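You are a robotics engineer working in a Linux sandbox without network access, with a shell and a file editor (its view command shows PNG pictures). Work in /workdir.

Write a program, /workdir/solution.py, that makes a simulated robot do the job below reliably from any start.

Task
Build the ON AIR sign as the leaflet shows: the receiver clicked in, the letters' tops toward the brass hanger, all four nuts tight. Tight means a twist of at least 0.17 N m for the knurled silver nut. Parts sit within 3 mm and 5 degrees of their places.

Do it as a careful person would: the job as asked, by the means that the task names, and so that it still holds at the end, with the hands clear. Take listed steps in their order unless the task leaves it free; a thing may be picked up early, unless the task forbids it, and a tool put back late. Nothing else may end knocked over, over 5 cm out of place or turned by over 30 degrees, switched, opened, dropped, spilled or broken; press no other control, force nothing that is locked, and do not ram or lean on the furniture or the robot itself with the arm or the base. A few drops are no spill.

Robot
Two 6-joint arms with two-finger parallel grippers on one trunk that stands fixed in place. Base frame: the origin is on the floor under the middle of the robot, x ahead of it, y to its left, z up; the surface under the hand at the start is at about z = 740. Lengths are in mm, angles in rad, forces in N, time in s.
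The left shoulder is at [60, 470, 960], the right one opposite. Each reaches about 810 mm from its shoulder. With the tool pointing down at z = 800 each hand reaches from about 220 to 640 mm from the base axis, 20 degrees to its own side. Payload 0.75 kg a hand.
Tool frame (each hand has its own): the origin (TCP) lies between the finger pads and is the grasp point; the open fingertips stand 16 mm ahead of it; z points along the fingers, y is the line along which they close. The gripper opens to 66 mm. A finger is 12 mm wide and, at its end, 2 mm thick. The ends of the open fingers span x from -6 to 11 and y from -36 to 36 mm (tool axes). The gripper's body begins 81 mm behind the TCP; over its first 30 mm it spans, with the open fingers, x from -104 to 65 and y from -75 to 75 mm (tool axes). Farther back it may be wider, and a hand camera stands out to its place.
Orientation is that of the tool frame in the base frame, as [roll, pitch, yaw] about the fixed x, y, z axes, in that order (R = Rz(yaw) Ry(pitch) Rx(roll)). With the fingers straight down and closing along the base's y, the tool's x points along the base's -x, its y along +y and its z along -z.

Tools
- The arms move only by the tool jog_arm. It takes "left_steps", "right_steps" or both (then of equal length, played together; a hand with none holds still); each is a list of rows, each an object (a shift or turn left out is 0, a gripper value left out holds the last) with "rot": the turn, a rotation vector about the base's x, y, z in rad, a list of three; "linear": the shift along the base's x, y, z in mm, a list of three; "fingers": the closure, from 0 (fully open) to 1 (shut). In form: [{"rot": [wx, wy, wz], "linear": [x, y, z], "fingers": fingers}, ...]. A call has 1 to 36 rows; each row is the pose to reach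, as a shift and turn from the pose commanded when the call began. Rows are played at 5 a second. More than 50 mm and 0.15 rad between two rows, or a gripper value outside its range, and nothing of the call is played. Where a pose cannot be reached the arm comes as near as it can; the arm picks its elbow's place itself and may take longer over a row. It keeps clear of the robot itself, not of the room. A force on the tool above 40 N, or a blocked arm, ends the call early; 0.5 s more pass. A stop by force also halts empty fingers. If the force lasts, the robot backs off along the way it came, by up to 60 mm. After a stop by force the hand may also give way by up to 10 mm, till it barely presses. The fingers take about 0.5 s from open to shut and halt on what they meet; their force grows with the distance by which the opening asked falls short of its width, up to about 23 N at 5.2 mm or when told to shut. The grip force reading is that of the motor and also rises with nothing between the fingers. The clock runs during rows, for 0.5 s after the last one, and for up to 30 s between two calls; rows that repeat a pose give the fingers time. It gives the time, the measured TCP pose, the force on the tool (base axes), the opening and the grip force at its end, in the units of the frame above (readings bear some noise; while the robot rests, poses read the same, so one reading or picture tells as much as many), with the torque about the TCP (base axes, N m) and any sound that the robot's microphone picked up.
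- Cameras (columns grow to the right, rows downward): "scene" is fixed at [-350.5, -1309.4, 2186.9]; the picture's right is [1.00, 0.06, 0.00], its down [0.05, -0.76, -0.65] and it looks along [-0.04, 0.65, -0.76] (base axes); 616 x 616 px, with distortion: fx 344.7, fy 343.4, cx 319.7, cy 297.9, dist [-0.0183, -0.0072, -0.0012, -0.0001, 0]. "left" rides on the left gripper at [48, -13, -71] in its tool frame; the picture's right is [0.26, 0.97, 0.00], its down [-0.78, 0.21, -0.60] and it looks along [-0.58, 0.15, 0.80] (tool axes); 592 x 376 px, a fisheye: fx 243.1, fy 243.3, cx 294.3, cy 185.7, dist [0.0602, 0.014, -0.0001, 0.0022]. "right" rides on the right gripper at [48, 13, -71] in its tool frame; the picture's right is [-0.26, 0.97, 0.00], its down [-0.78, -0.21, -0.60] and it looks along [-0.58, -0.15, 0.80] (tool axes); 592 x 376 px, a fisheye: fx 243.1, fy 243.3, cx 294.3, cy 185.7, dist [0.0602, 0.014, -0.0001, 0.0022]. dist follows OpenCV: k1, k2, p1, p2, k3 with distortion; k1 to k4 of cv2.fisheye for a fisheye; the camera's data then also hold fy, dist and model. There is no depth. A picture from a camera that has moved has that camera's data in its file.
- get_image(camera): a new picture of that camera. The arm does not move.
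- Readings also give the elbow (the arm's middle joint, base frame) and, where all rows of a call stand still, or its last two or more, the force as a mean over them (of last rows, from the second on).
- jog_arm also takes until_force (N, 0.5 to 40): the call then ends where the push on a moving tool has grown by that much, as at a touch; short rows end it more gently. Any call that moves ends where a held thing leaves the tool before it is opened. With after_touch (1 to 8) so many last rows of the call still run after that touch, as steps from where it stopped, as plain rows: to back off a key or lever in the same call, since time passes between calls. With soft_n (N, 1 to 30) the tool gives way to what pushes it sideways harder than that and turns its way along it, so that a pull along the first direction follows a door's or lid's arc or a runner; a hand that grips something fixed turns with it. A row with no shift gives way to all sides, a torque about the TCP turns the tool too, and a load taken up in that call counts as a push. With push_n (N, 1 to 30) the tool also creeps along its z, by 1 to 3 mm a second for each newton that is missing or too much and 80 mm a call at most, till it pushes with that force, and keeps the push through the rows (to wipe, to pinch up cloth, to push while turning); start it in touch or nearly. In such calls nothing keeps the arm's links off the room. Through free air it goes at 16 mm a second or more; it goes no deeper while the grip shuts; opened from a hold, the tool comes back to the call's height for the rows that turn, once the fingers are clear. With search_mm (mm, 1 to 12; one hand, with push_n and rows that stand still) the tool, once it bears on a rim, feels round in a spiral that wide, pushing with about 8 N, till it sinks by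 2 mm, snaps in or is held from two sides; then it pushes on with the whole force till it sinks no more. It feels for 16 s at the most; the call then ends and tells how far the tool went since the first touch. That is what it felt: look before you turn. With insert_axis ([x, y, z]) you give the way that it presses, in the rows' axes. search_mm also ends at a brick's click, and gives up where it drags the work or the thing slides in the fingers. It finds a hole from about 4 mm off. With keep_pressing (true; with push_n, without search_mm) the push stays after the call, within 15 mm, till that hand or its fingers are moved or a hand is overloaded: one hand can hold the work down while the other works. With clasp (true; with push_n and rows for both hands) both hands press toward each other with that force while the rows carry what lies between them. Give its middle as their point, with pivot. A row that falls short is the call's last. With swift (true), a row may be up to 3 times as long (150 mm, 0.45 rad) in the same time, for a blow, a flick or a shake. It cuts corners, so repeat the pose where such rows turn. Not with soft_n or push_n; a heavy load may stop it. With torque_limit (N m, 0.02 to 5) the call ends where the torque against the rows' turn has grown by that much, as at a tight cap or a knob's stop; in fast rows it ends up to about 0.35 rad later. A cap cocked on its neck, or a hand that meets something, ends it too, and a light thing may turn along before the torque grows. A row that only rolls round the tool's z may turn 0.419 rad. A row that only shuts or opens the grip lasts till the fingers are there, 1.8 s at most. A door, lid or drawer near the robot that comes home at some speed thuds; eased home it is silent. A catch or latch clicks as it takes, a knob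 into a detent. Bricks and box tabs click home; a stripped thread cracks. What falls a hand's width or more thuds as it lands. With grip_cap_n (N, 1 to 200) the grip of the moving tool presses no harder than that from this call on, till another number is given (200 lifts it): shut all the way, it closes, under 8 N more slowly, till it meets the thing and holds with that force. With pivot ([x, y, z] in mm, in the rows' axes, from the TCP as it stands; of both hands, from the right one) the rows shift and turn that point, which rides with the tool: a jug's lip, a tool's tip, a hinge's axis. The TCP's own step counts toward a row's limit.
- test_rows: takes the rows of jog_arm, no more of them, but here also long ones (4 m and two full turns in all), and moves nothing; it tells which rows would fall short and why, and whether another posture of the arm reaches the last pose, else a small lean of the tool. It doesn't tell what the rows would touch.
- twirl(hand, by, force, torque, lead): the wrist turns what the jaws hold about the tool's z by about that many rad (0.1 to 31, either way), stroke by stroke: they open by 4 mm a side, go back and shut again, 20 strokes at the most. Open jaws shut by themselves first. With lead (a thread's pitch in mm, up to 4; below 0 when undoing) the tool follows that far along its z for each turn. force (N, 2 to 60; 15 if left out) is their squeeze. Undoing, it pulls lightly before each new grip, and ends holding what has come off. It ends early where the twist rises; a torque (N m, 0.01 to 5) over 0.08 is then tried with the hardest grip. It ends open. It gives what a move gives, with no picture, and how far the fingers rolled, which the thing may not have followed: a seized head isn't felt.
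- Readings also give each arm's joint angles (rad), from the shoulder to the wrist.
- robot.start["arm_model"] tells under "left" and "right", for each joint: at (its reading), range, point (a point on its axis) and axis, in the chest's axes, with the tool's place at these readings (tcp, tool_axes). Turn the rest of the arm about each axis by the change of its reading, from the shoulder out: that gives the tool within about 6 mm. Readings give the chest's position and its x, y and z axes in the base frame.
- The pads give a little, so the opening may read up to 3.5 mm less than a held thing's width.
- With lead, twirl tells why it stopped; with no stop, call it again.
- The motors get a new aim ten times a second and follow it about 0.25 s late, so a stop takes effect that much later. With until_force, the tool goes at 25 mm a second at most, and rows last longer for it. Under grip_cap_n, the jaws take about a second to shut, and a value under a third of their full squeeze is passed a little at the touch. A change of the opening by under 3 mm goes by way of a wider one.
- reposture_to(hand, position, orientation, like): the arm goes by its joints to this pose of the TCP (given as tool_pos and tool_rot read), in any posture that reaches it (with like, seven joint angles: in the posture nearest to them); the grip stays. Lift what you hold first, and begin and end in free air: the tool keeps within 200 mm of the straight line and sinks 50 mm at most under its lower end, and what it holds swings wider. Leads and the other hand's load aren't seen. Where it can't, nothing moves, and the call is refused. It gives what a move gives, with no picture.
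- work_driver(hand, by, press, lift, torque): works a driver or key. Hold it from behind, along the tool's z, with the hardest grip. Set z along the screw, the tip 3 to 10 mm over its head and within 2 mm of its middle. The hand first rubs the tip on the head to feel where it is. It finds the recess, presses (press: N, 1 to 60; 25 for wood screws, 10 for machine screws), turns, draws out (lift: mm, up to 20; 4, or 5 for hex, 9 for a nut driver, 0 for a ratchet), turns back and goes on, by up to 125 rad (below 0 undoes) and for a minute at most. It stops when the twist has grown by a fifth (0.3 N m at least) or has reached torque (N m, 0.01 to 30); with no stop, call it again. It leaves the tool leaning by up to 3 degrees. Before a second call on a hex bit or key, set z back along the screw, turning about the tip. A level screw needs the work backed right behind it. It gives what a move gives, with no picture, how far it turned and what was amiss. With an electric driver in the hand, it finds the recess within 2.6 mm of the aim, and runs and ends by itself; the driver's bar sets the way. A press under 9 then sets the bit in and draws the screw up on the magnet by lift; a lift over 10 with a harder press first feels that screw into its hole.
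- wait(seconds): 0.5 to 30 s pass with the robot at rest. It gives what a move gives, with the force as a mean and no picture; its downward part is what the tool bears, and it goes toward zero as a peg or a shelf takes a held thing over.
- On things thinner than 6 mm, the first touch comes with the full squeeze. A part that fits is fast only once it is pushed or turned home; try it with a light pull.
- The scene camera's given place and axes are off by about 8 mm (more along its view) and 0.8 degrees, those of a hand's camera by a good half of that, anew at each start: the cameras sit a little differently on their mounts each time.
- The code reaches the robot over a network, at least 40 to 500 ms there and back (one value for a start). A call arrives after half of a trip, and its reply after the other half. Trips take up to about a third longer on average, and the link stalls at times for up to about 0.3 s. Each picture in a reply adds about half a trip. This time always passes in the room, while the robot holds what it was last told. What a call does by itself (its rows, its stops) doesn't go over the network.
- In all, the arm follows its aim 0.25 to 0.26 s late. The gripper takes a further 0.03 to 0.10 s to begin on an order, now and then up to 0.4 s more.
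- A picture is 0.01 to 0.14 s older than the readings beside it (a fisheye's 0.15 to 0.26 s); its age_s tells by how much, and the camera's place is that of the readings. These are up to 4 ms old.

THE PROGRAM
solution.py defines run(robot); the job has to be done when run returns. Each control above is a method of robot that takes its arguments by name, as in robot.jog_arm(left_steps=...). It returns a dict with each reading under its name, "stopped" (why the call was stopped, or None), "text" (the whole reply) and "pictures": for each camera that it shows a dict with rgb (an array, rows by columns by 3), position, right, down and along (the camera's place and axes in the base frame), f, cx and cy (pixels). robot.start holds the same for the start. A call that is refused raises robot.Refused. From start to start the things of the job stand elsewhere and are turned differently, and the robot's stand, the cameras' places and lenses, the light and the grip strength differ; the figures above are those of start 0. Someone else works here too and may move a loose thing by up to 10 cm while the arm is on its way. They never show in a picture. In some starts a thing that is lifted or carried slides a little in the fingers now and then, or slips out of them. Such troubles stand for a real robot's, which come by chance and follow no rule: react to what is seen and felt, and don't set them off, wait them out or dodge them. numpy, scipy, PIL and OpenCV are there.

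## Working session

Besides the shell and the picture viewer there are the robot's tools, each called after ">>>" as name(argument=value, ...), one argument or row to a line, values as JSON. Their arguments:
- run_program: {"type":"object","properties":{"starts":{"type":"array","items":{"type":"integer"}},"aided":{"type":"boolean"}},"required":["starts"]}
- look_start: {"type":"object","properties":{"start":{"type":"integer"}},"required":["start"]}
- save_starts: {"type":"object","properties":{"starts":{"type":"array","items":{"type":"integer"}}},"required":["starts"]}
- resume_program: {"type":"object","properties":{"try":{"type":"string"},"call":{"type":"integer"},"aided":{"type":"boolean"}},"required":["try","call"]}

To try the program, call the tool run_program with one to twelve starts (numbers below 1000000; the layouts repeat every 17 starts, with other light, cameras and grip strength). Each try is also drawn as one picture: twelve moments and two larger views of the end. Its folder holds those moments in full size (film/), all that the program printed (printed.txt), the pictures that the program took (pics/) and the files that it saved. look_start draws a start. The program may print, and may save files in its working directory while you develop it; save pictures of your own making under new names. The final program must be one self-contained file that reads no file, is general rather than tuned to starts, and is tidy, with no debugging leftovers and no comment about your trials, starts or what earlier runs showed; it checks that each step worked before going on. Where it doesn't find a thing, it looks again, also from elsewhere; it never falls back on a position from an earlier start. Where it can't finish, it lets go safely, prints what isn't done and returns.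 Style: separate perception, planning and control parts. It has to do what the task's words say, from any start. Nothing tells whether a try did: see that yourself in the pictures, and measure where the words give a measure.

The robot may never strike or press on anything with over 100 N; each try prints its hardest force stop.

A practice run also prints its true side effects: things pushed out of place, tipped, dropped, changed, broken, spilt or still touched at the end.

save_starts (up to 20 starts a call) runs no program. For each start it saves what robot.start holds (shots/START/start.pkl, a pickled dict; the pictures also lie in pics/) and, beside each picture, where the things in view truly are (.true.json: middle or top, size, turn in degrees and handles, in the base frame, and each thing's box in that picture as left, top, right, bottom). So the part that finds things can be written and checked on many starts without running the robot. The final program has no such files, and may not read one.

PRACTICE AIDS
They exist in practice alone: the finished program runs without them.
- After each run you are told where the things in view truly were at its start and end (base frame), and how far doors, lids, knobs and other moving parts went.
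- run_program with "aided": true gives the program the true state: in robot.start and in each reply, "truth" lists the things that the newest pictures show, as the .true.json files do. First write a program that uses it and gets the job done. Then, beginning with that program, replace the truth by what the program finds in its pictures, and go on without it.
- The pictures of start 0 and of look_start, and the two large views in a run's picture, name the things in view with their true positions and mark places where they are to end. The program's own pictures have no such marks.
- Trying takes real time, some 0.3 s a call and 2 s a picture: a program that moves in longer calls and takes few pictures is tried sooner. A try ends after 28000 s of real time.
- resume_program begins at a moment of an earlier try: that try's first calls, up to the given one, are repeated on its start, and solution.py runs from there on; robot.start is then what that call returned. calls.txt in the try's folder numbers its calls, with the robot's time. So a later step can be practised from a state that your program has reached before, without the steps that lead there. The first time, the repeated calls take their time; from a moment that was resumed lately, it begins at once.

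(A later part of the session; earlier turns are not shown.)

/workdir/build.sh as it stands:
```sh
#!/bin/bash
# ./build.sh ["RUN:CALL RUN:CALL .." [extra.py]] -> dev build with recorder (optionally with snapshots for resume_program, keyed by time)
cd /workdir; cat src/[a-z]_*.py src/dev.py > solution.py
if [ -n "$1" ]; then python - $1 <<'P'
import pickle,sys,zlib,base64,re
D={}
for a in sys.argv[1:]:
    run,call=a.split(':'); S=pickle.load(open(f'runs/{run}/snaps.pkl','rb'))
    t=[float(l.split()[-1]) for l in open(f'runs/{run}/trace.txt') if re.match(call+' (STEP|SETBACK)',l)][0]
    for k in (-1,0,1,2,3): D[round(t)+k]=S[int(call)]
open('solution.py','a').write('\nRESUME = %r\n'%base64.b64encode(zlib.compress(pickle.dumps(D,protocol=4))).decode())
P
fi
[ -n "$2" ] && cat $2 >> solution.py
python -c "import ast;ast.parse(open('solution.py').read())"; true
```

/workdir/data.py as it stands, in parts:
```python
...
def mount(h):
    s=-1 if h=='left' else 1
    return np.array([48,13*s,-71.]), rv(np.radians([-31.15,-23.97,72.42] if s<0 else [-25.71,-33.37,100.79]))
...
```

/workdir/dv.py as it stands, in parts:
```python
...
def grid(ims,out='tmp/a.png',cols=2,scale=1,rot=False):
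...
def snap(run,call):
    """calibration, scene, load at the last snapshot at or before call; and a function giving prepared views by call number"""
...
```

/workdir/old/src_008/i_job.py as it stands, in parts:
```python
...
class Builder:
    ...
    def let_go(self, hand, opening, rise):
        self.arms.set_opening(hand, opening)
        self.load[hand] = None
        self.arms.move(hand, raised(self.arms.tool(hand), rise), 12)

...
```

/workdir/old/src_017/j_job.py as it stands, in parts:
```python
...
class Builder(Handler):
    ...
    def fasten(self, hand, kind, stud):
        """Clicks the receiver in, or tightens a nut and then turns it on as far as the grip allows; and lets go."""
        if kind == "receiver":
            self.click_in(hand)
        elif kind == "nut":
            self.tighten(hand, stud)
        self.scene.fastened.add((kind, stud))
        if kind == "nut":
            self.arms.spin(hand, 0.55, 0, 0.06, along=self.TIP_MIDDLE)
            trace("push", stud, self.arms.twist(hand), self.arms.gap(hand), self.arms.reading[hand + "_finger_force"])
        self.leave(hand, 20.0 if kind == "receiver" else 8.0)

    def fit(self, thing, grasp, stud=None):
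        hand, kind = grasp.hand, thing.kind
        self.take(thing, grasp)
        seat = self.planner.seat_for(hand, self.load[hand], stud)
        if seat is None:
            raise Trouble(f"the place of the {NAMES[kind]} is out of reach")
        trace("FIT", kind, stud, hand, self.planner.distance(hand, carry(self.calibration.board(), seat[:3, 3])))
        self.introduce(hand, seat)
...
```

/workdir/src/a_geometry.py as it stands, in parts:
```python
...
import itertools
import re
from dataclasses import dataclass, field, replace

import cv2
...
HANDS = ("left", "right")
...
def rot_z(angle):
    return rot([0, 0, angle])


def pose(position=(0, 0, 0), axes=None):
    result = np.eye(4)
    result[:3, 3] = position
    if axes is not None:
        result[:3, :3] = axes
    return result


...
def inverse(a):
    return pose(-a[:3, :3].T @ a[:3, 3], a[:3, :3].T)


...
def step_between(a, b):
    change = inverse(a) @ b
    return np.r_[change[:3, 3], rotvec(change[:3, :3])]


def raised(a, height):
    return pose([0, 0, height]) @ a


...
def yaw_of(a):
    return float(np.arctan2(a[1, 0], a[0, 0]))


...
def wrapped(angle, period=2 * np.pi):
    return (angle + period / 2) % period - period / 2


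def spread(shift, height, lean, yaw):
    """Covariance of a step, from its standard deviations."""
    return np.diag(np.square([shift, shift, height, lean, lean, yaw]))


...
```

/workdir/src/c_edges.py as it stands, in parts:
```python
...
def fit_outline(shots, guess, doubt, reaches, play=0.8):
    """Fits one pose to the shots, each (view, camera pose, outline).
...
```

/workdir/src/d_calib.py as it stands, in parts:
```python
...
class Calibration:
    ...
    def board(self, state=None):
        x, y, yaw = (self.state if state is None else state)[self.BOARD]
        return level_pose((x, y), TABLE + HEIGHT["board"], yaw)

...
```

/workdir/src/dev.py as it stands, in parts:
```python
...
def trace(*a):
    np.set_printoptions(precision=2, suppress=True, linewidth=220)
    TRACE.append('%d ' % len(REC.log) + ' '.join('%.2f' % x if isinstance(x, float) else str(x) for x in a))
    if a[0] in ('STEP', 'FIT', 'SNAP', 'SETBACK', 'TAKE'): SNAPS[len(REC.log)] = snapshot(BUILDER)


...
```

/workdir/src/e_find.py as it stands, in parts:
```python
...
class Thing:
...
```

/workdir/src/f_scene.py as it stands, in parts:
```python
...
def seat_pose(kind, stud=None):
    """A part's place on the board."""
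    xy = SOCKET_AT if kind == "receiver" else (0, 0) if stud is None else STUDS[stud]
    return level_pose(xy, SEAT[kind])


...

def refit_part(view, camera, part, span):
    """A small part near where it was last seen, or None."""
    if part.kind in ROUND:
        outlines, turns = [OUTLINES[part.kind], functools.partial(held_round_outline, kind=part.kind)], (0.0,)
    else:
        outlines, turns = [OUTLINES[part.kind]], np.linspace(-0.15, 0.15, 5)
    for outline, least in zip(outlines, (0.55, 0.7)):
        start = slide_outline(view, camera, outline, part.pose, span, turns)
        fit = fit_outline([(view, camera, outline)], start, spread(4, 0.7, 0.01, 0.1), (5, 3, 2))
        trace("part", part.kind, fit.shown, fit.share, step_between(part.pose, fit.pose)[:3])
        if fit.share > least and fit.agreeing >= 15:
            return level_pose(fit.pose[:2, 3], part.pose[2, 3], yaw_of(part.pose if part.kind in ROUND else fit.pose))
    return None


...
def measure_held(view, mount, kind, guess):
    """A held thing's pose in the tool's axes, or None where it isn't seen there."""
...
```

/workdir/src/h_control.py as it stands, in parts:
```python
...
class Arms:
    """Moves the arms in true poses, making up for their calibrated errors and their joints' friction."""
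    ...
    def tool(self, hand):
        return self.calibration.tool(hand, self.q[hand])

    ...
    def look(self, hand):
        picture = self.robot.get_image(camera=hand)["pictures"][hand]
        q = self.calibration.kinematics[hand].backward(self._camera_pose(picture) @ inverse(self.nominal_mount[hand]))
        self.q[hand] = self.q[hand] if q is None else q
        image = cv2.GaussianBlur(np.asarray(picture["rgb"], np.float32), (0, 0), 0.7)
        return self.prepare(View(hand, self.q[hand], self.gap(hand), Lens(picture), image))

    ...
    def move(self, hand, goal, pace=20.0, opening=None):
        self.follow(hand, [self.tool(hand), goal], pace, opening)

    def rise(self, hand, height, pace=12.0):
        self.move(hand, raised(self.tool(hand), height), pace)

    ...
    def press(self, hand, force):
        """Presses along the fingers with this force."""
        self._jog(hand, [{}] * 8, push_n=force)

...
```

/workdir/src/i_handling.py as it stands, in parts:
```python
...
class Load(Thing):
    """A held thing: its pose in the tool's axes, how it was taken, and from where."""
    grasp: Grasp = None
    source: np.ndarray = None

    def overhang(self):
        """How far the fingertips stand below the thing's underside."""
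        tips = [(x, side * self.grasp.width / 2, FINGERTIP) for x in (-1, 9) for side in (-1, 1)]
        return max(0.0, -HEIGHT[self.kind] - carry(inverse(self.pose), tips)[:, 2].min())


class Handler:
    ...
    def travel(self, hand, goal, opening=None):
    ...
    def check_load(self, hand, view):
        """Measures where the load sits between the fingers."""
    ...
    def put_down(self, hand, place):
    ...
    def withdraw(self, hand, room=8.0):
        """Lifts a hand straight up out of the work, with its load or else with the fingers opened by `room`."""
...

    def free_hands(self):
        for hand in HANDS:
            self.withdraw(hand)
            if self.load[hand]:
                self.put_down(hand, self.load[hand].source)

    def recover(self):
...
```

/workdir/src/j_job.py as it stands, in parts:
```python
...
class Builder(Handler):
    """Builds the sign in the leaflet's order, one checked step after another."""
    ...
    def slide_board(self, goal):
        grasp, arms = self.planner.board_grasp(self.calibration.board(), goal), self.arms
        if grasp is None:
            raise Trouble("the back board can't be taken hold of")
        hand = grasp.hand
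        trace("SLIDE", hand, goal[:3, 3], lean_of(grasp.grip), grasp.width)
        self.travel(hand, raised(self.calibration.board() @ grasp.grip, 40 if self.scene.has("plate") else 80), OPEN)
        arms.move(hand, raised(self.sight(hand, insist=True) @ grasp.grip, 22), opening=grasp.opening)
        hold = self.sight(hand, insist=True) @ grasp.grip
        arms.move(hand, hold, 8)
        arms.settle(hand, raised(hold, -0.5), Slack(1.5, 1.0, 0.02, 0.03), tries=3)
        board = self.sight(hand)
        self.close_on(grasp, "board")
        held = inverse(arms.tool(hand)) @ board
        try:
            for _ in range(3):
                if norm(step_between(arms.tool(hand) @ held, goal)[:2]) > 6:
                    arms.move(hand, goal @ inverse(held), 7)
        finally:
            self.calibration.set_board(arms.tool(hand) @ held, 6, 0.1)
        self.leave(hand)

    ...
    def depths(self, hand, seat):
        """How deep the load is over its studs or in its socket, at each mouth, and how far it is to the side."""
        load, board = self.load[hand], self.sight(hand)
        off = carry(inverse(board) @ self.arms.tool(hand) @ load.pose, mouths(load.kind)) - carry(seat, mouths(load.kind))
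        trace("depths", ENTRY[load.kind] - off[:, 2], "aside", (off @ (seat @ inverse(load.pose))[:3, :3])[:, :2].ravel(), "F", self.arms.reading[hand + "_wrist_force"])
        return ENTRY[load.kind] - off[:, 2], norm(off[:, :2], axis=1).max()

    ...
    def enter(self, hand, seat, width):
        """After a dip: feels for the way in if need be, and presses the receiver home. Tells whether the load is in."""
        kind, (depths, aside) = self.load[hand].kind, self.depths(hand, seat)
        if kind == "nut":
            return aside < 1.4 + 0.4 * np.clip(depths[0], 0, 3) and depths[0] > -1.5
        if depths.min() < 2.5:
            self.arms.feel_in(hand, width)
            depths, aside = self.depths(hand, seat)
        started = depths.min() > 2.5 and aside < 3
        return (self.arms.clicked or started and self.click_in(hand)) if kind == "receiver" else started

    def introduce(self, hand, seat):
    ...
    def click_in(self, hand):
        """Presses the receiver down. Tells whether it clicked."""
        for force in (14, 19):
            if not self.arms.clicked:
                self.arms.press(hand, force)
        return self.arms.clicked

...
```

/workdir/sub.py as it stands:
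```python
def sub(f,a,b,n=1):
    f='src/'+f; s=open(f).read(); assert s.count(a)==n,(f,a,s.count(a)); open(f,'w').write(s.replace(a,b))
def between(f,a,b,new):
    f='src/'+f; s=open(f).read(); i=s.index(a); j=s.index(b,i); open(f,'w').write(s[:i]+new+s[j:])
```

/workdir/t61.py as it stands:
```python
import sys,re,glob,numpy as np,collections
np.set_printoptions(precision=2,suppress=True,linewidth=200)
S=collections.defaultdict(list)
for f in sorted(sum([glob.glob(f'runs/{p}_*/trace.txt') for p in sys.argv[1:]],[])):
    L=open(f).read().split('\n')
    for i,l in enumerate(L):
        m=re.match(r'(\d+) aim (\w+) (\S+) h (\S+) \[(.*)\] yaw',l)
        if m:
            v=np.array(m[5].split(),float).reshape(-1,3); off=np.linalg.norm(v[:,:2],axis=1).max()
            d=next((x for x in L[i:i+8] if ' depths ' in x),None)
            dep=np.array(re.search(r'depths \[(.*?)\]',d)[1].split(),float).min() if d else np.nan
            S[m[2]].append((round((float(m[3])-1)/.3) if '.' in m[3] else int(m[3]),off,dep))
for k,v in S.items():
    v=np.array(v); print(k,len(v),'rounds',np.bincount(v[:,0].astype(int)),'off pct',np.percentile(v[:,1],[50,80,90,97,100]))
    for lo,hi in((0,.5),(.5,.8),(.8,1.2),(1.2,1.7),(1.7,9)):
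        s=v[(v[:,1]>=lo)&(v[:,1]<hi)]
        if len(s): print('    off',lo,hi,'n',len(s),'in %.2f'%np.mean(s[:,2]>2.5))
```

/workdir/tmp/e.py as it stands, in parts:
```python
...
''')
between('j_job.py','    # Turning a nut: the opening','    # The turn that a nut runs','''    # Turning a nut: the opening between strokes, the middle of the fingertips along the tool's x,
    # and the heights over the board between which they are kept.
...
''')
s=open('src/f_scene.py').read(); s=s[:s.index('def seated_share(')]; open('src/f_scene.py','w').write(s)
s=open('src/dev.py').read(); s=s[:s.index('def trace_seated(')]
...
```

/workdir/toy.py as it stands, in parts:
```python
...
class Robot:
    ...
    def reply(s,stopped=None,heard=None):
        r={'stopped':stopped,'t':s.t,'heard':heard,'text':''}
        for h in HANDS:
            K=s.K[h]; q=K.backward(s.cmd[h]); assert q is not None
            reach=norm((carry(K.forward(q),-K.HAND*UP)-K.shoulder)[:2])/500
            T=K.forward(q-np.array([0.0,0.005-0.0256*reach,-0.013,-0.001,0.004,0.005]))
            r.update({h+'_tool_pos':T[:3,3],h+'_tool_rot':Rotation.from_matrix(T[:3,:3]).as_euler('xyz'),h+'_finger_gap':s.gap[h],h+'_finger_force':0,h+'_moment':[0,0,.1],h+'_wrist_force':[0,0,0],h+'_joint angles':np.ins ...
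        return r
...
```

```bash
cd /workdir && for r in 021_start412 014_start217 018_start309; do echo $r; sed -n '/FIT receiver/,/STEP long/p' runs/$r/trace.txt | grep -v nudge | cut -c1-150 | head -32; done
```

```text
021_start412
193 FIT receiver None left 548.23
194 moved left [346.52   0.57 805.98] by 436.81 miss [-1.87 -0.89  0.97] [ 0.1  -0.16  0.4 ]
195 held receiver 34 0.94 [ 2.83 -0.6   7.23] [0.77 0.55 1.75] [-0.91 -2.36  0.61]
195 board left 89 0.82 [ 0.29 -0.21 -0.05] [0.15 0.31 0.29]
196 moved left [346.83  -0.48 789.23] by 17.79 miss [-1.11  1.38 -1.6 ] [ 0.09  0.11 -0.01]
197 held receiver 35 1.00 [1.85 0.08 9.31] [-1.07 -0.64 -2.05] [ 0.97  2.46 -0.69]
197 board left 82 0.82 [0.28 0.25 0.12] [0.08 0.   0.02]
201 held receiver 35 0.97 [1.81 0.06 9.34] [-0.04  0.02 -0.03] [-0.   -0.    0.04]
201 board left 90 0.86 [ 0.31  0.08 -0.43] [0.03 0.24 0.17]
205 held receiver 35 0.97 [1.8  0.07 9.35] [-0.01 -0.01 -0.01] [-0.   -0.    0.09]
205 board left 88 0.88 [0.58 0.29 0.18] [0.11 0.17 0.1 ]
209 held receiver 35 0.97 [1.79 0.07 9.36] [-0.01 -0.   -0.01] [-0.   -0.   -0.04]
209 board left 83 0.86 [ 0.32  0.03 -0.08] [0.1  0.14 0.05]
209 aim receiver 1.60 h 2.9 [-0.7  0.1  0. ] yaw -0.35
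211 held receiver 35 0.97 [1.84 0.06 9.3 ] [0.05 0.02 0.06] [-0.   -0.   -0.02]
211 board left 92 0.72 [-0.08 -0.21  0.03] [0.05 0.3  0.1 ]
211 depths [1.92] aside [-1.44  0.54] F [4.9, -6.8, 3.1]
212 jog left {'push_n': 9, 'search_mm': 3, 'insert_axis': [0, 0, -1]} [347.05  -1.86 780.67] [4.5, 2.3, 8.8] 22.90 the left tool went since the first 
213 held receiver 37 0.89 [2.55 0.06 8.26] [ 0.71 -0.01  1.05] [ 0.11  5.95 -0.73]
213 board left 99 0.70 [2.83 2.   0.24] [ 0.02 -0.03 -0.1 ]
213 depths [4.71] aside [-1.12 -0.34] F [4.5, 2.3, 8.8]
214 jog left {'push_n': 14} [347.27  -2.27 780.54] [1.3, 6.9, 15.6] 22.90 
215 jog left {'push_n': 19} [347.47  -2.36 780.34] [2.7, 4.7, 20.9] 22.90 
216 moved left [347.47  -2.36 795.18] by 14.84 miss [ 2.44 -3.19  2.76] [-0.59 -0.96 -0.48]
217 held receiver 36 1.00 [2.41 0.08 8.58] [-0.11 -0.02 -0.34] [ 0.  -0.   0.2]
217 board left 101 0.78 [0.55 0.01 0.09] [0.01 0.2  0.1 ]
218 moved left [348.1   -5.11 790.35] by 43.95 miss [ 0.62 -1.12  7.25] [-0.15 -0.49 -0.73]
219 held receiver 36 1.00 [2.36 0.06 8.67] [-0.03  0.02 -0.09] [-0.   -0.    0.09]
219 board left 92 0.87 [-0.63 -0.16  0.1 ] [0.05 0.05 0.02]
223 held receiver 36 1.00 [2.35 0.07 8.64] [-0.01 -0.01  0.02] [-0. -0.  0.]
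223 board left 83 0.90 [-0.28 -0.16  0.06] [0.04 0.08 0.04]
226 held receiver 36 1.00 [2.34 0.08 8.67] [-0.01 -0.01 -0.03] [-0.   -0.    0.05]
014_start217
107 FIT receiver None left 532.10
108 moved left [303.65  -5.04 803.7 ] by 683.19 miss [ 0.98  1.6  -0.62] [ 0.37  0.38 -0.21]
109 held receiver 33 1.00 [1.67 0.13 7.07] [ 0.13  0.49 -0.37] [-0.   -0.   -0.19]
109 board left 109 0.83 [ 3.18 -1.57  1.2 ] [ 0.36 -0.16 -0.2 ]
110 moved left [301.48  -7.66 789.53] by 14.50 miss [ 0.1  -0.01 -1.51] [-0.04 -0.01 -0.07]
111 held receiver 33 1.00 [1.6  0.15 7.16] [ 0.08  0.03 -0.09] [-0.   -0.   -0.02]
111 board left 92 0.80 [3.5  0.13 0.09] [ 0.34 -0.06  0.11]
115 held receiver 33 1.00 [1.57 0.16 7.14] [0.02 0.   0.02] [-0.   -0.    0.02]
115 board left 90 0.81 [-1.52 -0.37  0.17] [ 0.23  0.27 -0.05]
119 held receiver 33 1.00 [1.54 0.19 7.19] [ 0.03  0.03 -0.06] [-0.   -0.    0.04]
119 board left 88 0.82 [0.19 0.2  0.21] [ 0.21  0.11 -0.02]
123 held receiver 33 1.00 [1.54 0.18 7.22] [-0.   -0.   -0.02] [-0.   -0.    0.01]
123 board left 89 0.81 [-0.38  0.08 -0.  ] [0.2  0.15 0.01]
126 aim receiver 3 h 2.6 [-1.65 -0.88  0.  ] yaw -0.09
128 held receiver 33 1.00 [1.55 0.19 7.18] [-0.    0.01  0.04] [-0.   -0.    0.07]
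128 board left 100 0.73 [ 0.14  0.11 -0.02] [0.21 0.09 0.03]
128 depths [1.19] aside [-1.46  0.35] F [3.5, -8.3, 3.8]
129 jog left {'push_n': 9, 'search_mm': 3, 'insert_axis': [0, 0, -1]} [301.38 -12.18 781.72] [-9.1, 11.1, 11.0] 22.70 the left tool went since the fir
130 held receiver 33 0.88 [ 2.02 -0.14  6.3 ] [-0.47 -0.33  0.88] [-0.   -0.    0.47]
130 board left 96 0.71 [-0.26  0.17 -0.02] [0.26 0.09 0.33]
130 depths [1.02] aside [-3.48  0.38] F [-9.1, 11.1, 11.0]
131 moved left [302.49 -13.04 793.22] by 11.02 miss [-3.37  6.03 -7.14] [ 0.42  1.27 -0.2 ]
132 held receiver 32 0.91 [ 2.06 -0.15  6.27] [-0.04 -0.01  0.03] [-0.   -0.    0.01]
132 board left 80 0.91 [ 0.13 -0.46 -0.09] [ 0.11  0.11 -0.16]
133 moved left [301.31 -10.12 788.16] by 6.90 miss [-4.36  4.7  -5.68] [ 0.2   0.85 -0.14]
134 held receiver 33 0.82 [2.1  0.04 6.25] [-0.03  0.19  0.02] [-0.   -0.   -0.58]
134 board left 98 0.62 [ 0.01  0.21 -0.07] [ 0.32  0.08 -0.12]
138 held receiver 32 0.91 [ 2.   -0.12  6.34] [ 0.09 -0.17 -0.09] [-0.    0.    0.62]
138 board left 93 0.82 [-0.32  0.02  0.29] [ 0.1   0.08 -0.02]
142 held receiver 32 0.91 [ 2.04 -0.14  6.29] [-0.04 -0.02  0.05] [-0.    0.   -0.02]
142 board left 90 0.83 [0.1  0.34 0.06] [0.1  0.04 0.08]
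142 aim receiver 2 h 4.0 [ 0.26  0.29 -0.  ] yaw 0.30
018_start309
60 FIT receiver None left 546.08
61 moved left [330.98 -13.27 800.78] by 24.49 miss [ 0.29 -1.22  0.85] [ 0.   -0.21 -0.14]
62 held receiver 36 0.75 [ 9.11 -1.21  3.29] [0.22 0.04 0.25] [ 0.    0.   -0.01]
62 board left 110 0.89 [-0.9   0.02  0.12] [-0.04 -0.23  0.11]
63 moved left [330.59 -14.38 785.63] by 16.04 miss [-1.66  4.07  1.9 ] [ 0.33  0.34 -0.11]
64 held receiver 36 0.75 [ 9.21 -1.22  3.19] [0.1  0.02 0.1 ] [ 0.   -0.    0.04]
64 board left 82 0.90 [-2.06 -0.74  0.12] [-0.26 -0.05  0.16]
68 held receiver 36 0.75 [ 9.22 -1.23  3.15] [0.01 0.01 0.03] [ 0.   -0.   -0.01]
68 board left 98 0.81 [1.3  0.55 0.09] [-0.06 -0.21  0.06]
72 held receiver 36 0.75 [ 9.17 -1.22  3.21] [-0.05 -0.02 -0.05] [-0.   -0.   -0.01]
72 board left 90 0.86 [ 0.4   0.26 -0.17] [-0.04 -0.24  0.02]
76 held receiver 36 0.75 [ 9.17 -1.21  3.15] [ 0.   -0.    0.05] [-0.    0.    0.15]
76 board left 100 0.83 [ 0.42 -0.09  0.16] [-0.08 -0.2   0.02]
80 held receiver 36 0.86 [ 8.42 -0.75  4.49] [-0.76 -0.54 -1.3 ] [ 0.97  2.9  -0.56]
80 board left 98 0.83 [0.38 0.2  0.16] [-0.05 -0.2   0.03]
84 held receiver 36 0.81 [ 8.35 -0.76  4.54] [-0.07 -0.   -0.05] [-0.    0.   -0.03]
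84 board left 96 0.88 [ 0.31 -0.08  0.12] [-0.04 -0.15  0.01]
87 aim receiver 2.20 h 2.6 [ 1.08 -1.44  0.05] yaw 0.89
89 held receiver 36 0.92 [ 6.79 -0.46  5.06] [-1.53 -0.39 -0.54] [-0.16  7.38  0.11]
89 board left 103 0.83 [ 0.28  0.1  -0.05] [-0.06 -0.16  0.02]
89 depths [-0.8] aside [-2.07  1.46] F [-5.8, 6.2, 12.4]
90 jog left {'push_n': 9, 'search_mm': 3, 'insert_axis': [0, 0, -1]} [329.44 -13.05 779.9 ] [-13.6, 10.5, 14.6] 22.80 the left tool went since the fir
91 held receiver 36 0.97 [ 5.69 -0.21  5.69] [-0.97 -0.34 -0.78] [-1.38  4.78  0.34]
91 board left 94 0.76 [ 0.6  -1.13  0.16] [-0.14  0.29 -0.58]
91 depths [2.61] aside [-5.12 -0.1 ] F [-13.6, 10.5, 14.6]
92 moved left [330.37 -13.75 792.55] by 12.84 miss [-2.41  7.65 -8.45] [ 1.15  1.21 -0.63]
93 held receiver 34 0.91 [ 5.24 -0.07  6.15] [-0.33 -0.17 -0.55] [-0.   -0.   -0.08]
93 board left 100 0.76 [-0.19  0.07  0.16] [-0.22  0.08  0.28]
93 SETBACK the receiver has slid in the fingers t 298.90
94 moved left [328.78  -6.42 850.  ] by 65.86 miss [-4.48  3.56 -0.41] [ 0.97  0.7  -0.51]
95 moved left [330.38  -2.08 803.72] by 53.25 miss [-1.93  2.51  0.49] [ 0.44  0.16 -0.45]
96 held receiver 36 0.92 [ 5.6  -0.19  5.85] [0.27 0.15 0.37] [-0.    0.    0.15]
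```

```bash
cd /workdir && cat > t70.py <<'P'
from dv import *
def hang(view,mount,scene,held,seat):
    outline=functools.partial(sign_outline,scene=scene,load=Thing("receiver",seat))
    g=held@inverse(seat)
    fit=fit_outline([(view,mount,outline)],g,spread(1.0,1.0,0.02,0.02),(5,3,2,2))
    return fit,step_between(g,fit.pose)
ims=[]
for run,fitc,calls in [('021_start422',110,(118,120,124,127)),('021_start412',193,(211,213,217,219)),('014_start217',107,(128,130,132)),('018_start309',60,(89,91,93))]:
    C,sc,load,view=snap(run,fitc); h='left'; held=load[h].pose
    for c in calls:
        v=view(c)
        for _ in range(2):
            m=measure_held(v,C.mount[h],'receiver',held); held=held if m is None else m
        rel=inverse(C.board())@C.tool(h,v.q)@held
        seat=seat_pose('receiver')@pose(axes=rot_z(0 if abs(wrapped(yaw_of(rel)))<1.5 else np.pi))
        f,d=hang(v,C.mount[h],sc,held,seat)
        print(run,c,'h %.1f'%(rel[2,3]-17),f.shown,'%.2f'%f.share,d[:3],np.degrees(d[3:]))
        if c in(120,124,217,132): ims.append(v.image)
grid(ims)
P
python t70.py
```

```text
021_start422 118 h 8.8 101 0.17 [-0.91 -0.18  0.6 ] [-0.38  0.21 -0.12]
021_start422 120 h 1.1 104 0.62 [ 0.42 -0.02 -0.58] [ 0.41 -0.45 -0.48]
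021_start422 124 h 7.2 97 0.67 [0.75 0.03 0.53] [ 0.3   0.16 -0.53]
021_start422 127 h 18.6 95 0.59 [-0.01  0.05  0.61] [ 0.13  0.48 -0.42]
021_start412 211 h 3.5 106 0.37 [ 1.01 -0.14 -0.41] [ 1.99 -0.36 -0.02]
021_start412 213 h 1.5 109 0.25 [ 0.08 -0.45  0.  ] [ 0.35  0.35 -0.46]
021_start412 217 h 18.0 109 0.14 [ 0.59 -0.66  0.35] [-0.14 -0.2  -0.23]
021_start412 219 h 18.3 112 0.21 [-0.73 -0.24 -0.59] [ 0.63 -0.36 -0.06]
014_start217 128 h 5.3 105 0.32 [ 0.48  0.76 -0.82] [ 0.89 -0.81  0.14]
014_start217 130 h 5.7 104 0.21 [-0.33 -0.31  0.13] [-0.03 -0.08  0.4 ]
014_start217 132 h 9.2 103 0.25 [ 0.39  0.36 -0.28] [-0.1   0.35  0.02]
018_start309 89 h 6.2 114 0.23 [0.24 0.63 0.44] [-0.78 -0.18  0.21]
018_start309 91 h 3.1 106 0.25 [ 0.27 -0.17 -0.69] [-0.   -0.12  0.34]
018_start309 93 h 6.3 103 0.25 [ 0.23  0.3  -0.57] [-0.55 -0.79  0.32]
```

```bash
cd /workdir && cp -r src old/src_021 && python - <<'P'
from sub import *
sub('f_scene.py','''def refit_part(view, camera, part, span):''','''def hangs_on(view, mount, scene, held, seat):
    """Whether this view shows the board hanging on the held receiver, with that right in its socket."""
    outline = functools.partial(sign_outline, scene=scene, load=Thing("receiver", seat))
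    return fit_outline([(view, mount, outline)], held @ inverse(seat), spread(1, 1, 0.02, 0.02), (5, 3, 2, 2)).share > 0.45


def refit_part(view, camera, part, span):''')
sub('j_job.py','''        return (self.arms.clicked or started and self.click_in(hand)) if kind == "receiver" else started
''','''        if kind == "receiver":
            return self.arms.clicked or started and self.click_in(hand) or self.resists_pull(hand, seat)
        return started

    def resists_pull(self, hand, seat):
        """Tries the held receiver with a light pull, since a click may go unheard. Tells whether it is fast."""
        arms, start = self.arms, self.arms.tool(hand)
        arms.rise(hand, 18, 6)
        view = arms.look(hand)
        self.check_load(hand, view)
        fast = hangs_on(view, self.calibration.mount[hand], self.scene, self.load[hand].pose, seat)
        trace("pull", fast, arms.tool(hand)[2, 3] - start[2, 3])
        if fast:
            arms.clicked = True
            arms.move(hand, start, 5)
        return fast
''')
sub('i_handling.py','''    """A held thing: its pose in the tool's axes, how it was taken, and from where."""
    grasp: Grasp = None
    source: np.ndarray = None
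''','''    """A held thing: its pose in the tool's axes, how it was taken, from where, and how often it was to go back there."""
    grasp: Grasp = None
    source: np.ndarray = None
    returns: int = 0
''')
sub('i_handling.py','''    def free_hands(self):
        for hand in HANDS:
            self.withdraw(hand)
            if self.load[hand]:
                self.put_down(hand, self.load[hand].source)
''','''    def let_go(self, hand):
        """Sets a load down by feel, however it sits in the fingers; where it came from, if the arm gets there."""
        load = self.load[hand]
        with suppress(Trouble):
            self.travel(hand, raised(load.source @ load.grasp.grip, 60))
        with suppress(Trouble):
            for _ in range(4):
                self.arms.press(hand, 5)
        self.load[hand] = None
        self.scene.unsure.append(self.arms.tool(hand)[:2, 3])
        self.withdraw(hand)

    def free_hands(self):
        for hand, load in self.load.items():
            if load:
                load.returns += 1
                if load.returns > 2:
                    self.let_go(hand)
            self.withdraw(hand)
            if self.load[hand]:
                self.put_down(hand, load.source)
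''')
sub('a_geometry.py','import re\n','import re\nfrom contextlib import suppress\n')
sub('j_job.py','''        for _ in range(3):
            try:
                self.free_hands()''','''        for _ in range(5):
            try:
                self.free_hands()''')
P
cat x8.py; for r in 409 414 424; do echo $r; grep -B12 -A3 SETBACK runs/021_start$r/trace.txt | grep -v nudge | grep -B10 -A2 -E "would not|held thing|has slid" | cut -c1-210; done
```

```text
Builder.ORDER = Builder.ORDER[:1]
_fit, _once = Builder.fit, []


def _bad_fit(self, thing, grasp, stud=None):
    if _once or not 140 < float(REC.start['t']) < 150:
        return _fit(self, thing, grasp, stud)
    _once.append(1)
    hand, arms = grasp.hand, self.arms
    self.take(thing, grasp)
    load = self.load[hand]
    mouth = self.planner.seat_for(hand, load, stud) @ pose([3.5, 0, 0])
    self.travel(hand, self.calibration.board() @ raised(mouth, 26) @ inverse(load.pose))
    arms.move(hand, self.sight(hand) @ raised(mouth, 11) @ inverse(load.pose), 10)
    arms.dip(hand, self.aim(hand, mouth) + 1, carry(load.pose, -17 * UP))
    self.load[hand] = None
    self.scene.fitted.add(("receiver", None))
    self.leave(hand, 20)


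Builder.fit = _bad_fit
409
383 board left 44 0.84 [-0.02 -0.06  0.33] [-0.15  0.03  0.17]
383 aim frame 1.00 h 2.8 [-0.06 -0.15 -0.37 -0.16  0.    0.6  -0.    0.01  0.36  0.1  -0.14 -0.61] yaw 0.06
385 held frame 89 0.93 [ 0.14 60.42 -2.4 ] [0.15 0.04 0.85] [-0.63  0.05 -0.01]
385 board left 44 0.89 [-0.39  0.23  0.67] [-0.1   0.12 -0.29]
385 depths [1.06 1.84 0.95 0.16] aside [-1.71 -1.75 -1.61 -0.6  -0.93 -0.65 -1.02 -1.8 ] F [-2.9, 6.7, 0.8]
386 jog left {'push_n': 9, 'search_mm': 5, 'insert_axis': [0, 0, -1]} [302.38 -36.69 812.08] [6.9, -5.7, 10.1] 24.80 the left tool went since the first touch: [8.2, -3.0, -0.5]
387 held frame 89 0.94 [-0.35 60.44 -3.08] [-0.41 -0.04  0.72] [-0.1  -1.47 -0.29]
387 board left 48 0.73 [-0.01 -0.02  0.39] [-0.18  0.03  0.12]
387 depths [ 1.25  1.46 -0.58 -0.8 ] aside [-9.93  6.25 -9.89  7.8  -9.09  7.69 -9.12  6.14] F [6.9, -5.7, 10.1]
388 moved left [301.58 -37.03 822.7 ] by 10.35 miss [ 2.15 -3.95  3.4 ] [-0.41 -1.18 -0.66]
388 SETBACK the gold frame would not go into its place t 698.90
389 moved left [303.73 -40.98 850.  ] by 23.89 miss [ 0.83 -1.08  0.28] [-0.1  -0.23 -0.28]
390 moved left [486.19 243.27 783.95] by 403.87 miss [ 0.53 -0.65  3.22] [ 0.36 -0.43  0.18]
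414
768 stroke 0 0.40 34.30 [407.18 -85.63 826.02] 23.80 0.11
770 jog right {'torque_limit': 0.2} [405.11 -83.64 825.92] [2.3, 1.7, -0.3] 34.80 
771 jog right {'torque_limit': 0.17} [404.69 -80.52 826.02] [4.9, 4.5, -1.1] 23.80 
771 stroke 0 0.40 35.58 [404.69 -80.52 826.02] 23.80 0.11
773 jog right {'torque_limit': 0.2} [404.99 -84.33 826.44] [1.3, 0.2, -0.3] 34.80 
774 jog right {'torque_limit': 0.17} [410.16 -82.98 826.02] [-0.6, -2.0, 0.5] 24.20 
774 stroke 0 0.11 39.16 [410.16 -82.98 826.02] 24.20 0.14
776 jog right {'torque_limit': 0.2} [405.71 -84.14 826.21] [5.1, 5.9, -0.8] 35.20 
777 jog right {'torque_limit': 0.17} [405.61 -84.04 826.21] [0.6, 2.1, 0.5] 23.80 stopped in row 5 (right hand): the torque grew by the amount asked; the commanded pose is now the measured one
777 stroke 0 0.11 39.32 [405.61 -84.04 826.21] 23.80 -0.11
778 jog right {} [413.15 -88.69 826.21] [0.6, 1.1, 0.6] 0.00 stopped in row 12 (right hand): the held thing left the tool; the commanded pose is now the measured one
778 SETBACK the right arm stopped in row 12 (right hand): the held thing left the tool t 1540.80
781 moved right [413.46 -88.19 850.  ] by 23.80 miss [-0.36 -0.25 -1.07] [-0.2  -0.15 -0.06]
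782 moved left [280. 400. 930.] by 1.83 miss [-0.93  0.22 -0.68] [-0.16  0.48  0.01]
424
742 board right 163 0.80 [-0.17 -0.33 -0.53] [-0.06 -0.27  0.16]
744 held nut 37 0.84 [-3.52 -0.21  3.54] [ 0.03  0.04 -0.04] [-0.  0.  0.]
744 board right 162 0.75 [ 0.15 -0.29 -0.74] [-0.02 -0.13  0.11]
744 aim nut 1.60 h 3.2 [ 0.11  0.78 -0.  ] yaw -0.52
746 held nut 36 0.94 [-3.13 -0.22  2.76] [-0.25 -0.28  0.78] [ 0. -0.  0.]
746 board right 154 0.78 [ 0.16 -0.54 -0.66] [ 0.02 -0.27  0.08]
746 depths [-1.71] aside [ 0.24 -0.89] F [-0.3, -0.8, 9.2]
747 moved right [295.67 -79.09 836.49] by 10.00 miss [0.7  1.38 0.04] [-0.17 -0.05 -0.05]
748 held nut 36 0.97 [-4.74  0.02  3.02] [ 0.96  1.31 -0.27] [-0. -0. -0.]
748 board right 193 0.81 [-0.62  0.04 -0.24] [ 0.07 -0.33  0.14]
748 SETBACK the knurled nut has slid in the fingers t 1384.30
749 moved right [296.43 -77.66 850.  ] by 13.30 miss [ 0.57  1.18 -0.58] [ 0.02 -0.1  -0.08]
750 moved right [ 300.16 -206.68  782.06] by 559.25 miss [-0.54 -1.03 -1.21] [-0.22  0.17  0.07]
```

```bash
cd /workdir && sed -n '/FIT frame/,/STEP short/p' runs/021_start409/trace.txt | grep -E "aim|depths|jog|FIT|SETBACK|TAKE" | cut -c1-200; python t61.py 021 2>&1 | tail -12
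```

```text
299 FIT frame None left 570.39
311 aim frame 1.30 h 4.7 [-0.19 -0.24 -0.57 -0.19 -0.51 -0.18 -0.38 -0.52  0.57 -0.38 -0.24  0.18] yaw -0.09
313 depths [1.7  1.7  0.93 0.93] aside [ 0.16  0.26  0.16 -0.55 -0.4  -0.56 -0.4   0.25] F [0.3, -3.4, -1.0]
314 jog left {'push_n': 9, 'search_mm': 3, 'insert_axis': [0, 0, -1]} [293.66 -31.06 788.29] [8.0, -11.7, 6.6] 26.70 the left tool went since the first touch: [-0.3, 0.3, -2.0]
315 depths [30.91 31.87 30.57 29.61] aside [-3.53 -0.85 -3.48  1.08 -2.17  1.06 -2.22 -0.87] F [8.0, -11.7, 6.6]
326 aim frame 1.30 h 4.4 [ 0.26 -0.58 -0.26  0.25 -0.55  0.03  0.26 -0.55  0.28  0.27 -0.58 -0.01] yaw 0.01
328 depths [2.27 1.69 1.95 2.53] aside [-1.76 -0.96 -1.77 -0.03 -1.11 -0.04 -1.1  -0.96] F [-3.3, 6.9, -3.0]
329 jog left {'push_n': 9, 'search_mm': 3, 'insert_axis': [0, 0, -1]} [293.42 -30.75 786.14] [7.1, -11.4, 6.9] 26.70 the left tool went since the first touch: [-0.7, 0.6, -1.9]
330 depths [31.02 31.78 30.73 29.98] aside [-3.19 -0.46 -3.12  0.68 -2.4   0.67 -2.46 -0.47] F [7.1, -11.4, 6.9]
352 aim frame 2.20 h 1.9 [ 0.06 -0.63  0.62  0.06 -0.48  0.66  0.25 -0.48 -0.61  0.26 -0.63 -0.65] yaw 0.05
354 depths [2.85 2.2  3.04 3.69] aside [-2.11  1.31 -2.16  0.42 -2.73  0.41 -2.68  1.31] F [1.2, -2.9, -2.0]
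355 jog left {'push_n': 9, 'search_mm': 4, 'insert_axis': [0, 0, -1]} [295.35 -29.92 783.71] [-5.3, 7.6, 10.2] 25.40 the left tool went since the first touch: [0.1, 0.7, -2.3]
356 depths [30.72 29.93 37.56 38.35] aside [-1.78  1.79 -1.88 -0.04 -2.59 -0.7  -2.49  1.14] F [-5.3, 7.6, 10.2]
371 aim frame 1.60 h 2.5 [ 0.66 -0.51  0.23  0.61 -0.59  0.89  0.64 -0.57 -0.14  0.7  -0.49 -0.8 ] yaw -0.02
373 depths [1.17 1.46 0.72 0.43] aside [-0.1  -0.46 -0.09 -0.86 -0.43 -0.87 -0.44 -0.48] F [-1.0, 1.2, 0.1]
374 jog left {'push_n': 9, 'search_mm': 4, 'insert_axis': [0, 0, -1]} [295.12 -31.37 812.74] [-1.2, 1.8, 9.2] 25.10 the left tool went since the first touch: [0.8, 0.9, -0.7]
375 depths [ 1.74  2.28  0.3  -0.23] aside [-2.94  2.86 -2.87 -0.02 -5.12 -0.09 -5.19  2.78] F [-1.2, 1.8, 9.2]
383 aim frame 1.00 h 2.8 [-0.06 -0.15 -0.37 -0.16  0.    0.6  -0.    0.01  0.36  0.1  -0.14 -0.61] yaw 0.06
385 depths [1.06 1.84 0.95 0.16] aside [-1.71 -1.75 -1.61 -0.6  -0.93 -0.65 -1.02 -1.8 ] F [-2.9, 6.7, 0.8]
386 jog left {'push_n': 9, 'search_mm': 5, 'insert_axis': [0, 0, -1]} [302.38 -36.69 812.08] [6.9, -5.7, 10.1] 24.80 the left tool went since the first touch: [8.2, -3.0, -0.5]
387 depths [ 1.25  1.46 -0.58 -0.8 ] aside [-9.93  6.25 -9.89  7.8  -9.09  7.69 -9.12  6.14] F [6.9, -5.7, 10.1]
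388 SETBACK the gold frame would not go into its place t 698.90
399 TAKE frame left [545.66 243.46] lean 0.00 cost 1.47
409 FIT frame None left 566.39
424 aim frame 1.60 h 4.5 [-0.57  0.56  0.39 -0.57  0.26  0.06 -0.79  0.26 -0.4  -0.79  0.56 -0.06] yaw 0.10
426 depths [4.69 8.38 9.18 5.49] aside [-1.25  0.31 -1.3  -0.45 -1.85 -0.45 -1.81  0.31] F [1.7, -4.1, -1.5]
428 depths [30.12 31.61 35.29 33.8 ] aside [ 0.35 -0.52  0.32 -2.88 -1.42 -2.68 -1.39 -0.31] F [2.1, -3.4, -0.3]
short 46 rounds [11 14  8  8  5] off pct [0.48 0.61 0.87 1.02 1.09]
    off 0 0.5 n 25 in 0.64
    off 0.5 0.8 n 15 in 0.53
    off 0.8 1.2 n 6 in 1.00
plate 11 rounds [2 2 2 2 3] off pct [0.72 0.94 0.96 1.07 1.11]
    off 0 0.5 n 2 in 1.00
    off 0.5 0.8 n 4 in 0.75
    off 0.8 1.2 n 5 in 1.00
nut 54 rounds [15 10 14  8  7] off pct [0.48 0.74 0.87 1.03 1.13]
    off 0 0.5 n 28 in 0.04
    off 0.5 0.8 n 17 in 0.06
    off 0.8 1.2 n 9 in 0.00
```

```bash
cd /workdir && python - <<'P'
from sub import *
sub('j_job.py','''        started = depths.min() > 2.5 and aside < 3
''','''        started = depths.min() > 2.5 and aside < 2.6 + 0.15 * min(depths.min(), 30)
''')
P
cat > x9.py <<'P'


Builder.ORDER = Builder.ORDER[:1]
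_rd = Arms._read


def _deaf(self, reply):
    return _rd(self, {k: v for k, v in reply.items() if k != "heard"})


Arms._read = _deaf
P
grep -h "STEP receiver" runs/021_start408/trace.txt runs/021_start419/trace.txt runs/021_start414/trace.txt; sed -n 96,102p runs/021_start422/calls.txt | cut -c1-120; python toy.py "[0,8]" p 2>&1 | tail -4; ./build.sh "021_start422:101" x9.py
```

```text
0 STEP receiver [None] t 0.00
42 STEP receiver [None] t 79.70
139 STEP receiver [None] t 287.60
0 STEP receiver [None] t 0.00
42 STEP receiver [None] t 77.20
142 STEP receiver [None] t 279.20
0 STEP receiver [None] t 0.00
42 STEP receiver [None] t 75.90
97 STEP receiver [None] t 198.80
96 219.4 s jog_arm
97 220.9 s jog_arm
98 222.4 s jog_arm
99 225.8 s jog_arm
100 227.3 s jog_arm
101 227.6 s get_image
102 230.9 s jog_arm
  File "/workdir/toy.py", line 90, in <module>
    R=Robot(float(sys.argv[2])); B=Builder(R); t0=time.time()
            ~~~~~^^^^^^^^^^^^^
ValueError: could not convert string to float: 'p'
```

>>> resume_program(
  try="021_start422",
  call=100,
  aided=true,
)

```text
start 422: the program ran to its end; ended at 296 s after 42 calls; force stops 0; side effects: none; picture: runs/022_start422/film.png
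truly, at the start (base frame, mm): studded back board middle [419.0, 22.0, 774.0], turned -89.0 degrees; gold frame middle [495.0, 290.0, 757.0], turned -90.0 degrees; lettered clear plate middle [421.0, -315.0, 762.0], turned 97.0 degrees; long silver spacer middle [424.0, -126.0, 752.0], turned -120.0 degrees; short black spacer middle [520.0, 161.0, 747.0], turned 125.0 degrees; long silver spacer middle [607.0, -349.0, 752.0], turned -58.0 degrees; short black spacer middle [247.0, -269.0, 747.0], turned -50.0 degrees; long silver spacer middle [262.0, 273.0, 752.0], turned 7.0 degrees; short black spacer middle [248.0, 133.0, 747.0], turned -179.0 degrees; short black spacer middle [243.0, -206.0, 747.0], turned 168.0 degrees; white receiver middle [288.0, -45.0, 748.0], turned -115.0 degrees; knurled silver nut middle [585.0, 55.0, 747.0], turned -96.0 degrees; knurled silver nut middle [322.0, -243.0, 747.0], turned -65.0 degrees; knurled silver nut middle [333.0, 240.0, 747.0], turned 69.0 degrees; knurled silver nut middle [300.0, -164.0, 747.0], turned 70.0 degrees; red neon reel middle [775.0, -350.0, 758.0], turned 171.0 degrees
truly, at the end (base frame, mm): studded back board middle [342.0, 0.0, 774.0], turned -89.0 degrees; gold frame middle [495.0, 290.0, 757.0], turned -90.0 degrees; lettered clear plate middle [421.0, -315.0, 762.0], turned 97.0 degrees; long silver spacer middle [424.0, -126.0, 752.0], turned -120.0 degrees; short black spacer middle [520.0, 161.0, 747.0], turned 125.0 degrees; long silver spacer middle [607.0, -349.0, 752.0], turned -58.0 degrees; short black spacer middle [247.0, -269.0, 747.0], turned -50.0 degrees; long silver spacer middle [596.0, -163.0, 752.0], turned 142.0 degrees; short black spacer middle [243.0, -206.0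, 747.0], turned 168.0 degrees; white receiver middle [312.0, -1.0, 763.0], turned -89.0 degrees; knurled silver nut middle [585.0, 55.0, 747.0], turned -96.0 degrees; knurled silver nut middle [322.0, -243.0, 747.0], turned -65.0 degrees; knurled silver nut middle [300.0, -164.0, 747.0], turned 70.0 degrees; label feeder middle [496.0, 655.0, 777.0], turned -90.0 degrees
The sign is built.
```

```bash
cd /workdir; ls runs | tail -2; cat runs/022*/trace.txt | grep -v nudge | cut -c1-200 | tail -32
```

```text
021_start424
022_start422
8 moved left [272.75 197.99 804.66] by 40.00 miss [ 1.74 -0.86 -0.3 ] [-0.24 -0.11  0.04]
9 held receiver 41 0.76 [2.66 0.18 8.95] [-0.75 -0.17 -1.28] [ 0.15  1.33 -0.26]
9 FIT receiver None left 530.82
10 moved left [310.12  -1.01 805.88] by 292.07 miss [-1.76  0.86 -0.98] [-0.17  0.11 -0.23]
11 held receiver 40 0.88 [2.92 0.22 8.64] [ 0.25 -0.04  0.31] [ 0.   -0.   -0.02]
11 board left 76 0.89 [-0.8   0.04  0.49] [0.15 0.06 0.09]
12 moved left [310.05  -0.56 790.93] by 14.08 miss [ 0.67 -0.51  3.1 ] [-0.15 -0.22 -0.25]
13 held receiver 39 0.87 [2.89 0.08 8.68] [-0.03  0.14 -0.04] [-0.   -0.    0.54]
13 board left 72 0.93 [-0.46  0.08  0.41] [0.09 0.1  0.19]
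17 held receiver 39 0.87 [2.86 0.04 8.71] [-0.03  0.04 -0.03] [-0.   -0.    0.18]
17 board left 73 0.88 [-0.05  0.12  0.18] [ 0.07  0.05 -0.03]
19 held receiver 40 0.88 [2.87 0.06 8.7 ] [ 0.01 -0.02  0.01] [-0.   -0.   -0.05]
19 board left 74 0.88 [0.01 0.28 0.35] [0.09 0.03 0.06]
23 held receiver 39 0.87 [2.88 0.04 8.7 ] [0.   0.02 0.  ] [-0.   -0.    0.07]
23 board left 76 0.83 [-0.03  0.02  0.26] [ 0.08  0.02 -0.03]
27 held receiver 39 0.87 [2.89 0.06 8.69] [ 0.01 -0.02  0.01] [-0.  -0.  -0.1]
27 board left 71 0.93 [-0.16 -0.23  0.12] [ 0.07 -0.    0.02]
27 aim receiver 1.90 h 4.4 [ 0.05  0.33 -0.  ] yaw 0.40
29 held receiver 40 0.88 [2.85 0.09 8.71] [-0.04 -0.03 -0.02] [-0. -0. -0.]
29 board left 83 0.71 [0.15 0.06 0.26] [ 0.04  0.   -0.06]
29 depths [2.92] aside [-0.77  0.64] F [1.7, -2.7, 1.8]
30 jog left {'push_n': 14} [311.18  -2.56 777.78] [-3.2, 6.6, 16.5] 23.10 heard: snap
31 jog left {'push_n': 19} [310.9   -3.35 777.07] [-6.0, 10.5, 20.4] 23.10 
32 moved left [310.9   -3.35 795.07] by 18.00 miss [ -1.87   3.27 -10.17] [ 0.57  0.89 -0.09]
33 held receiver 39 0.74 [4.14 0.17 6.64] [ 1.23 -0.08  2.1 ] [-0.   -0.   -0.23]
33 pull True 7.63
34 moved left [310.9   -3.35 777.07] by 8.63 miss [-0.8  0.2 -0.1] [ 0.01  0.12 -0.34]
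37 moved left [310.88  -1.35 850.  ] by 74.53 miss [-1.09  3.34 -5.8 ] [0.36 0.65 0.11]
39 board left 182 0.84 [ 0.12 -0.47  0.02] [ 0.11 -0.2   0.2 ]
40 moved left [310.45   1.86 850.  ] by 4.83 miss [-0.14 -0.35 -1.89] [ 0.04  0.24 -0.09]
41 moved left [280. 400. 930.] by 494.33 miss [ 0.96  1.27 -2.08] [-0.    0.3  -0.03]
42 moved right [ 280. -400.  930.] by 2.20 miss [-0.49 -0.54 -0.34] [0.   0.08 0.1 ]
```

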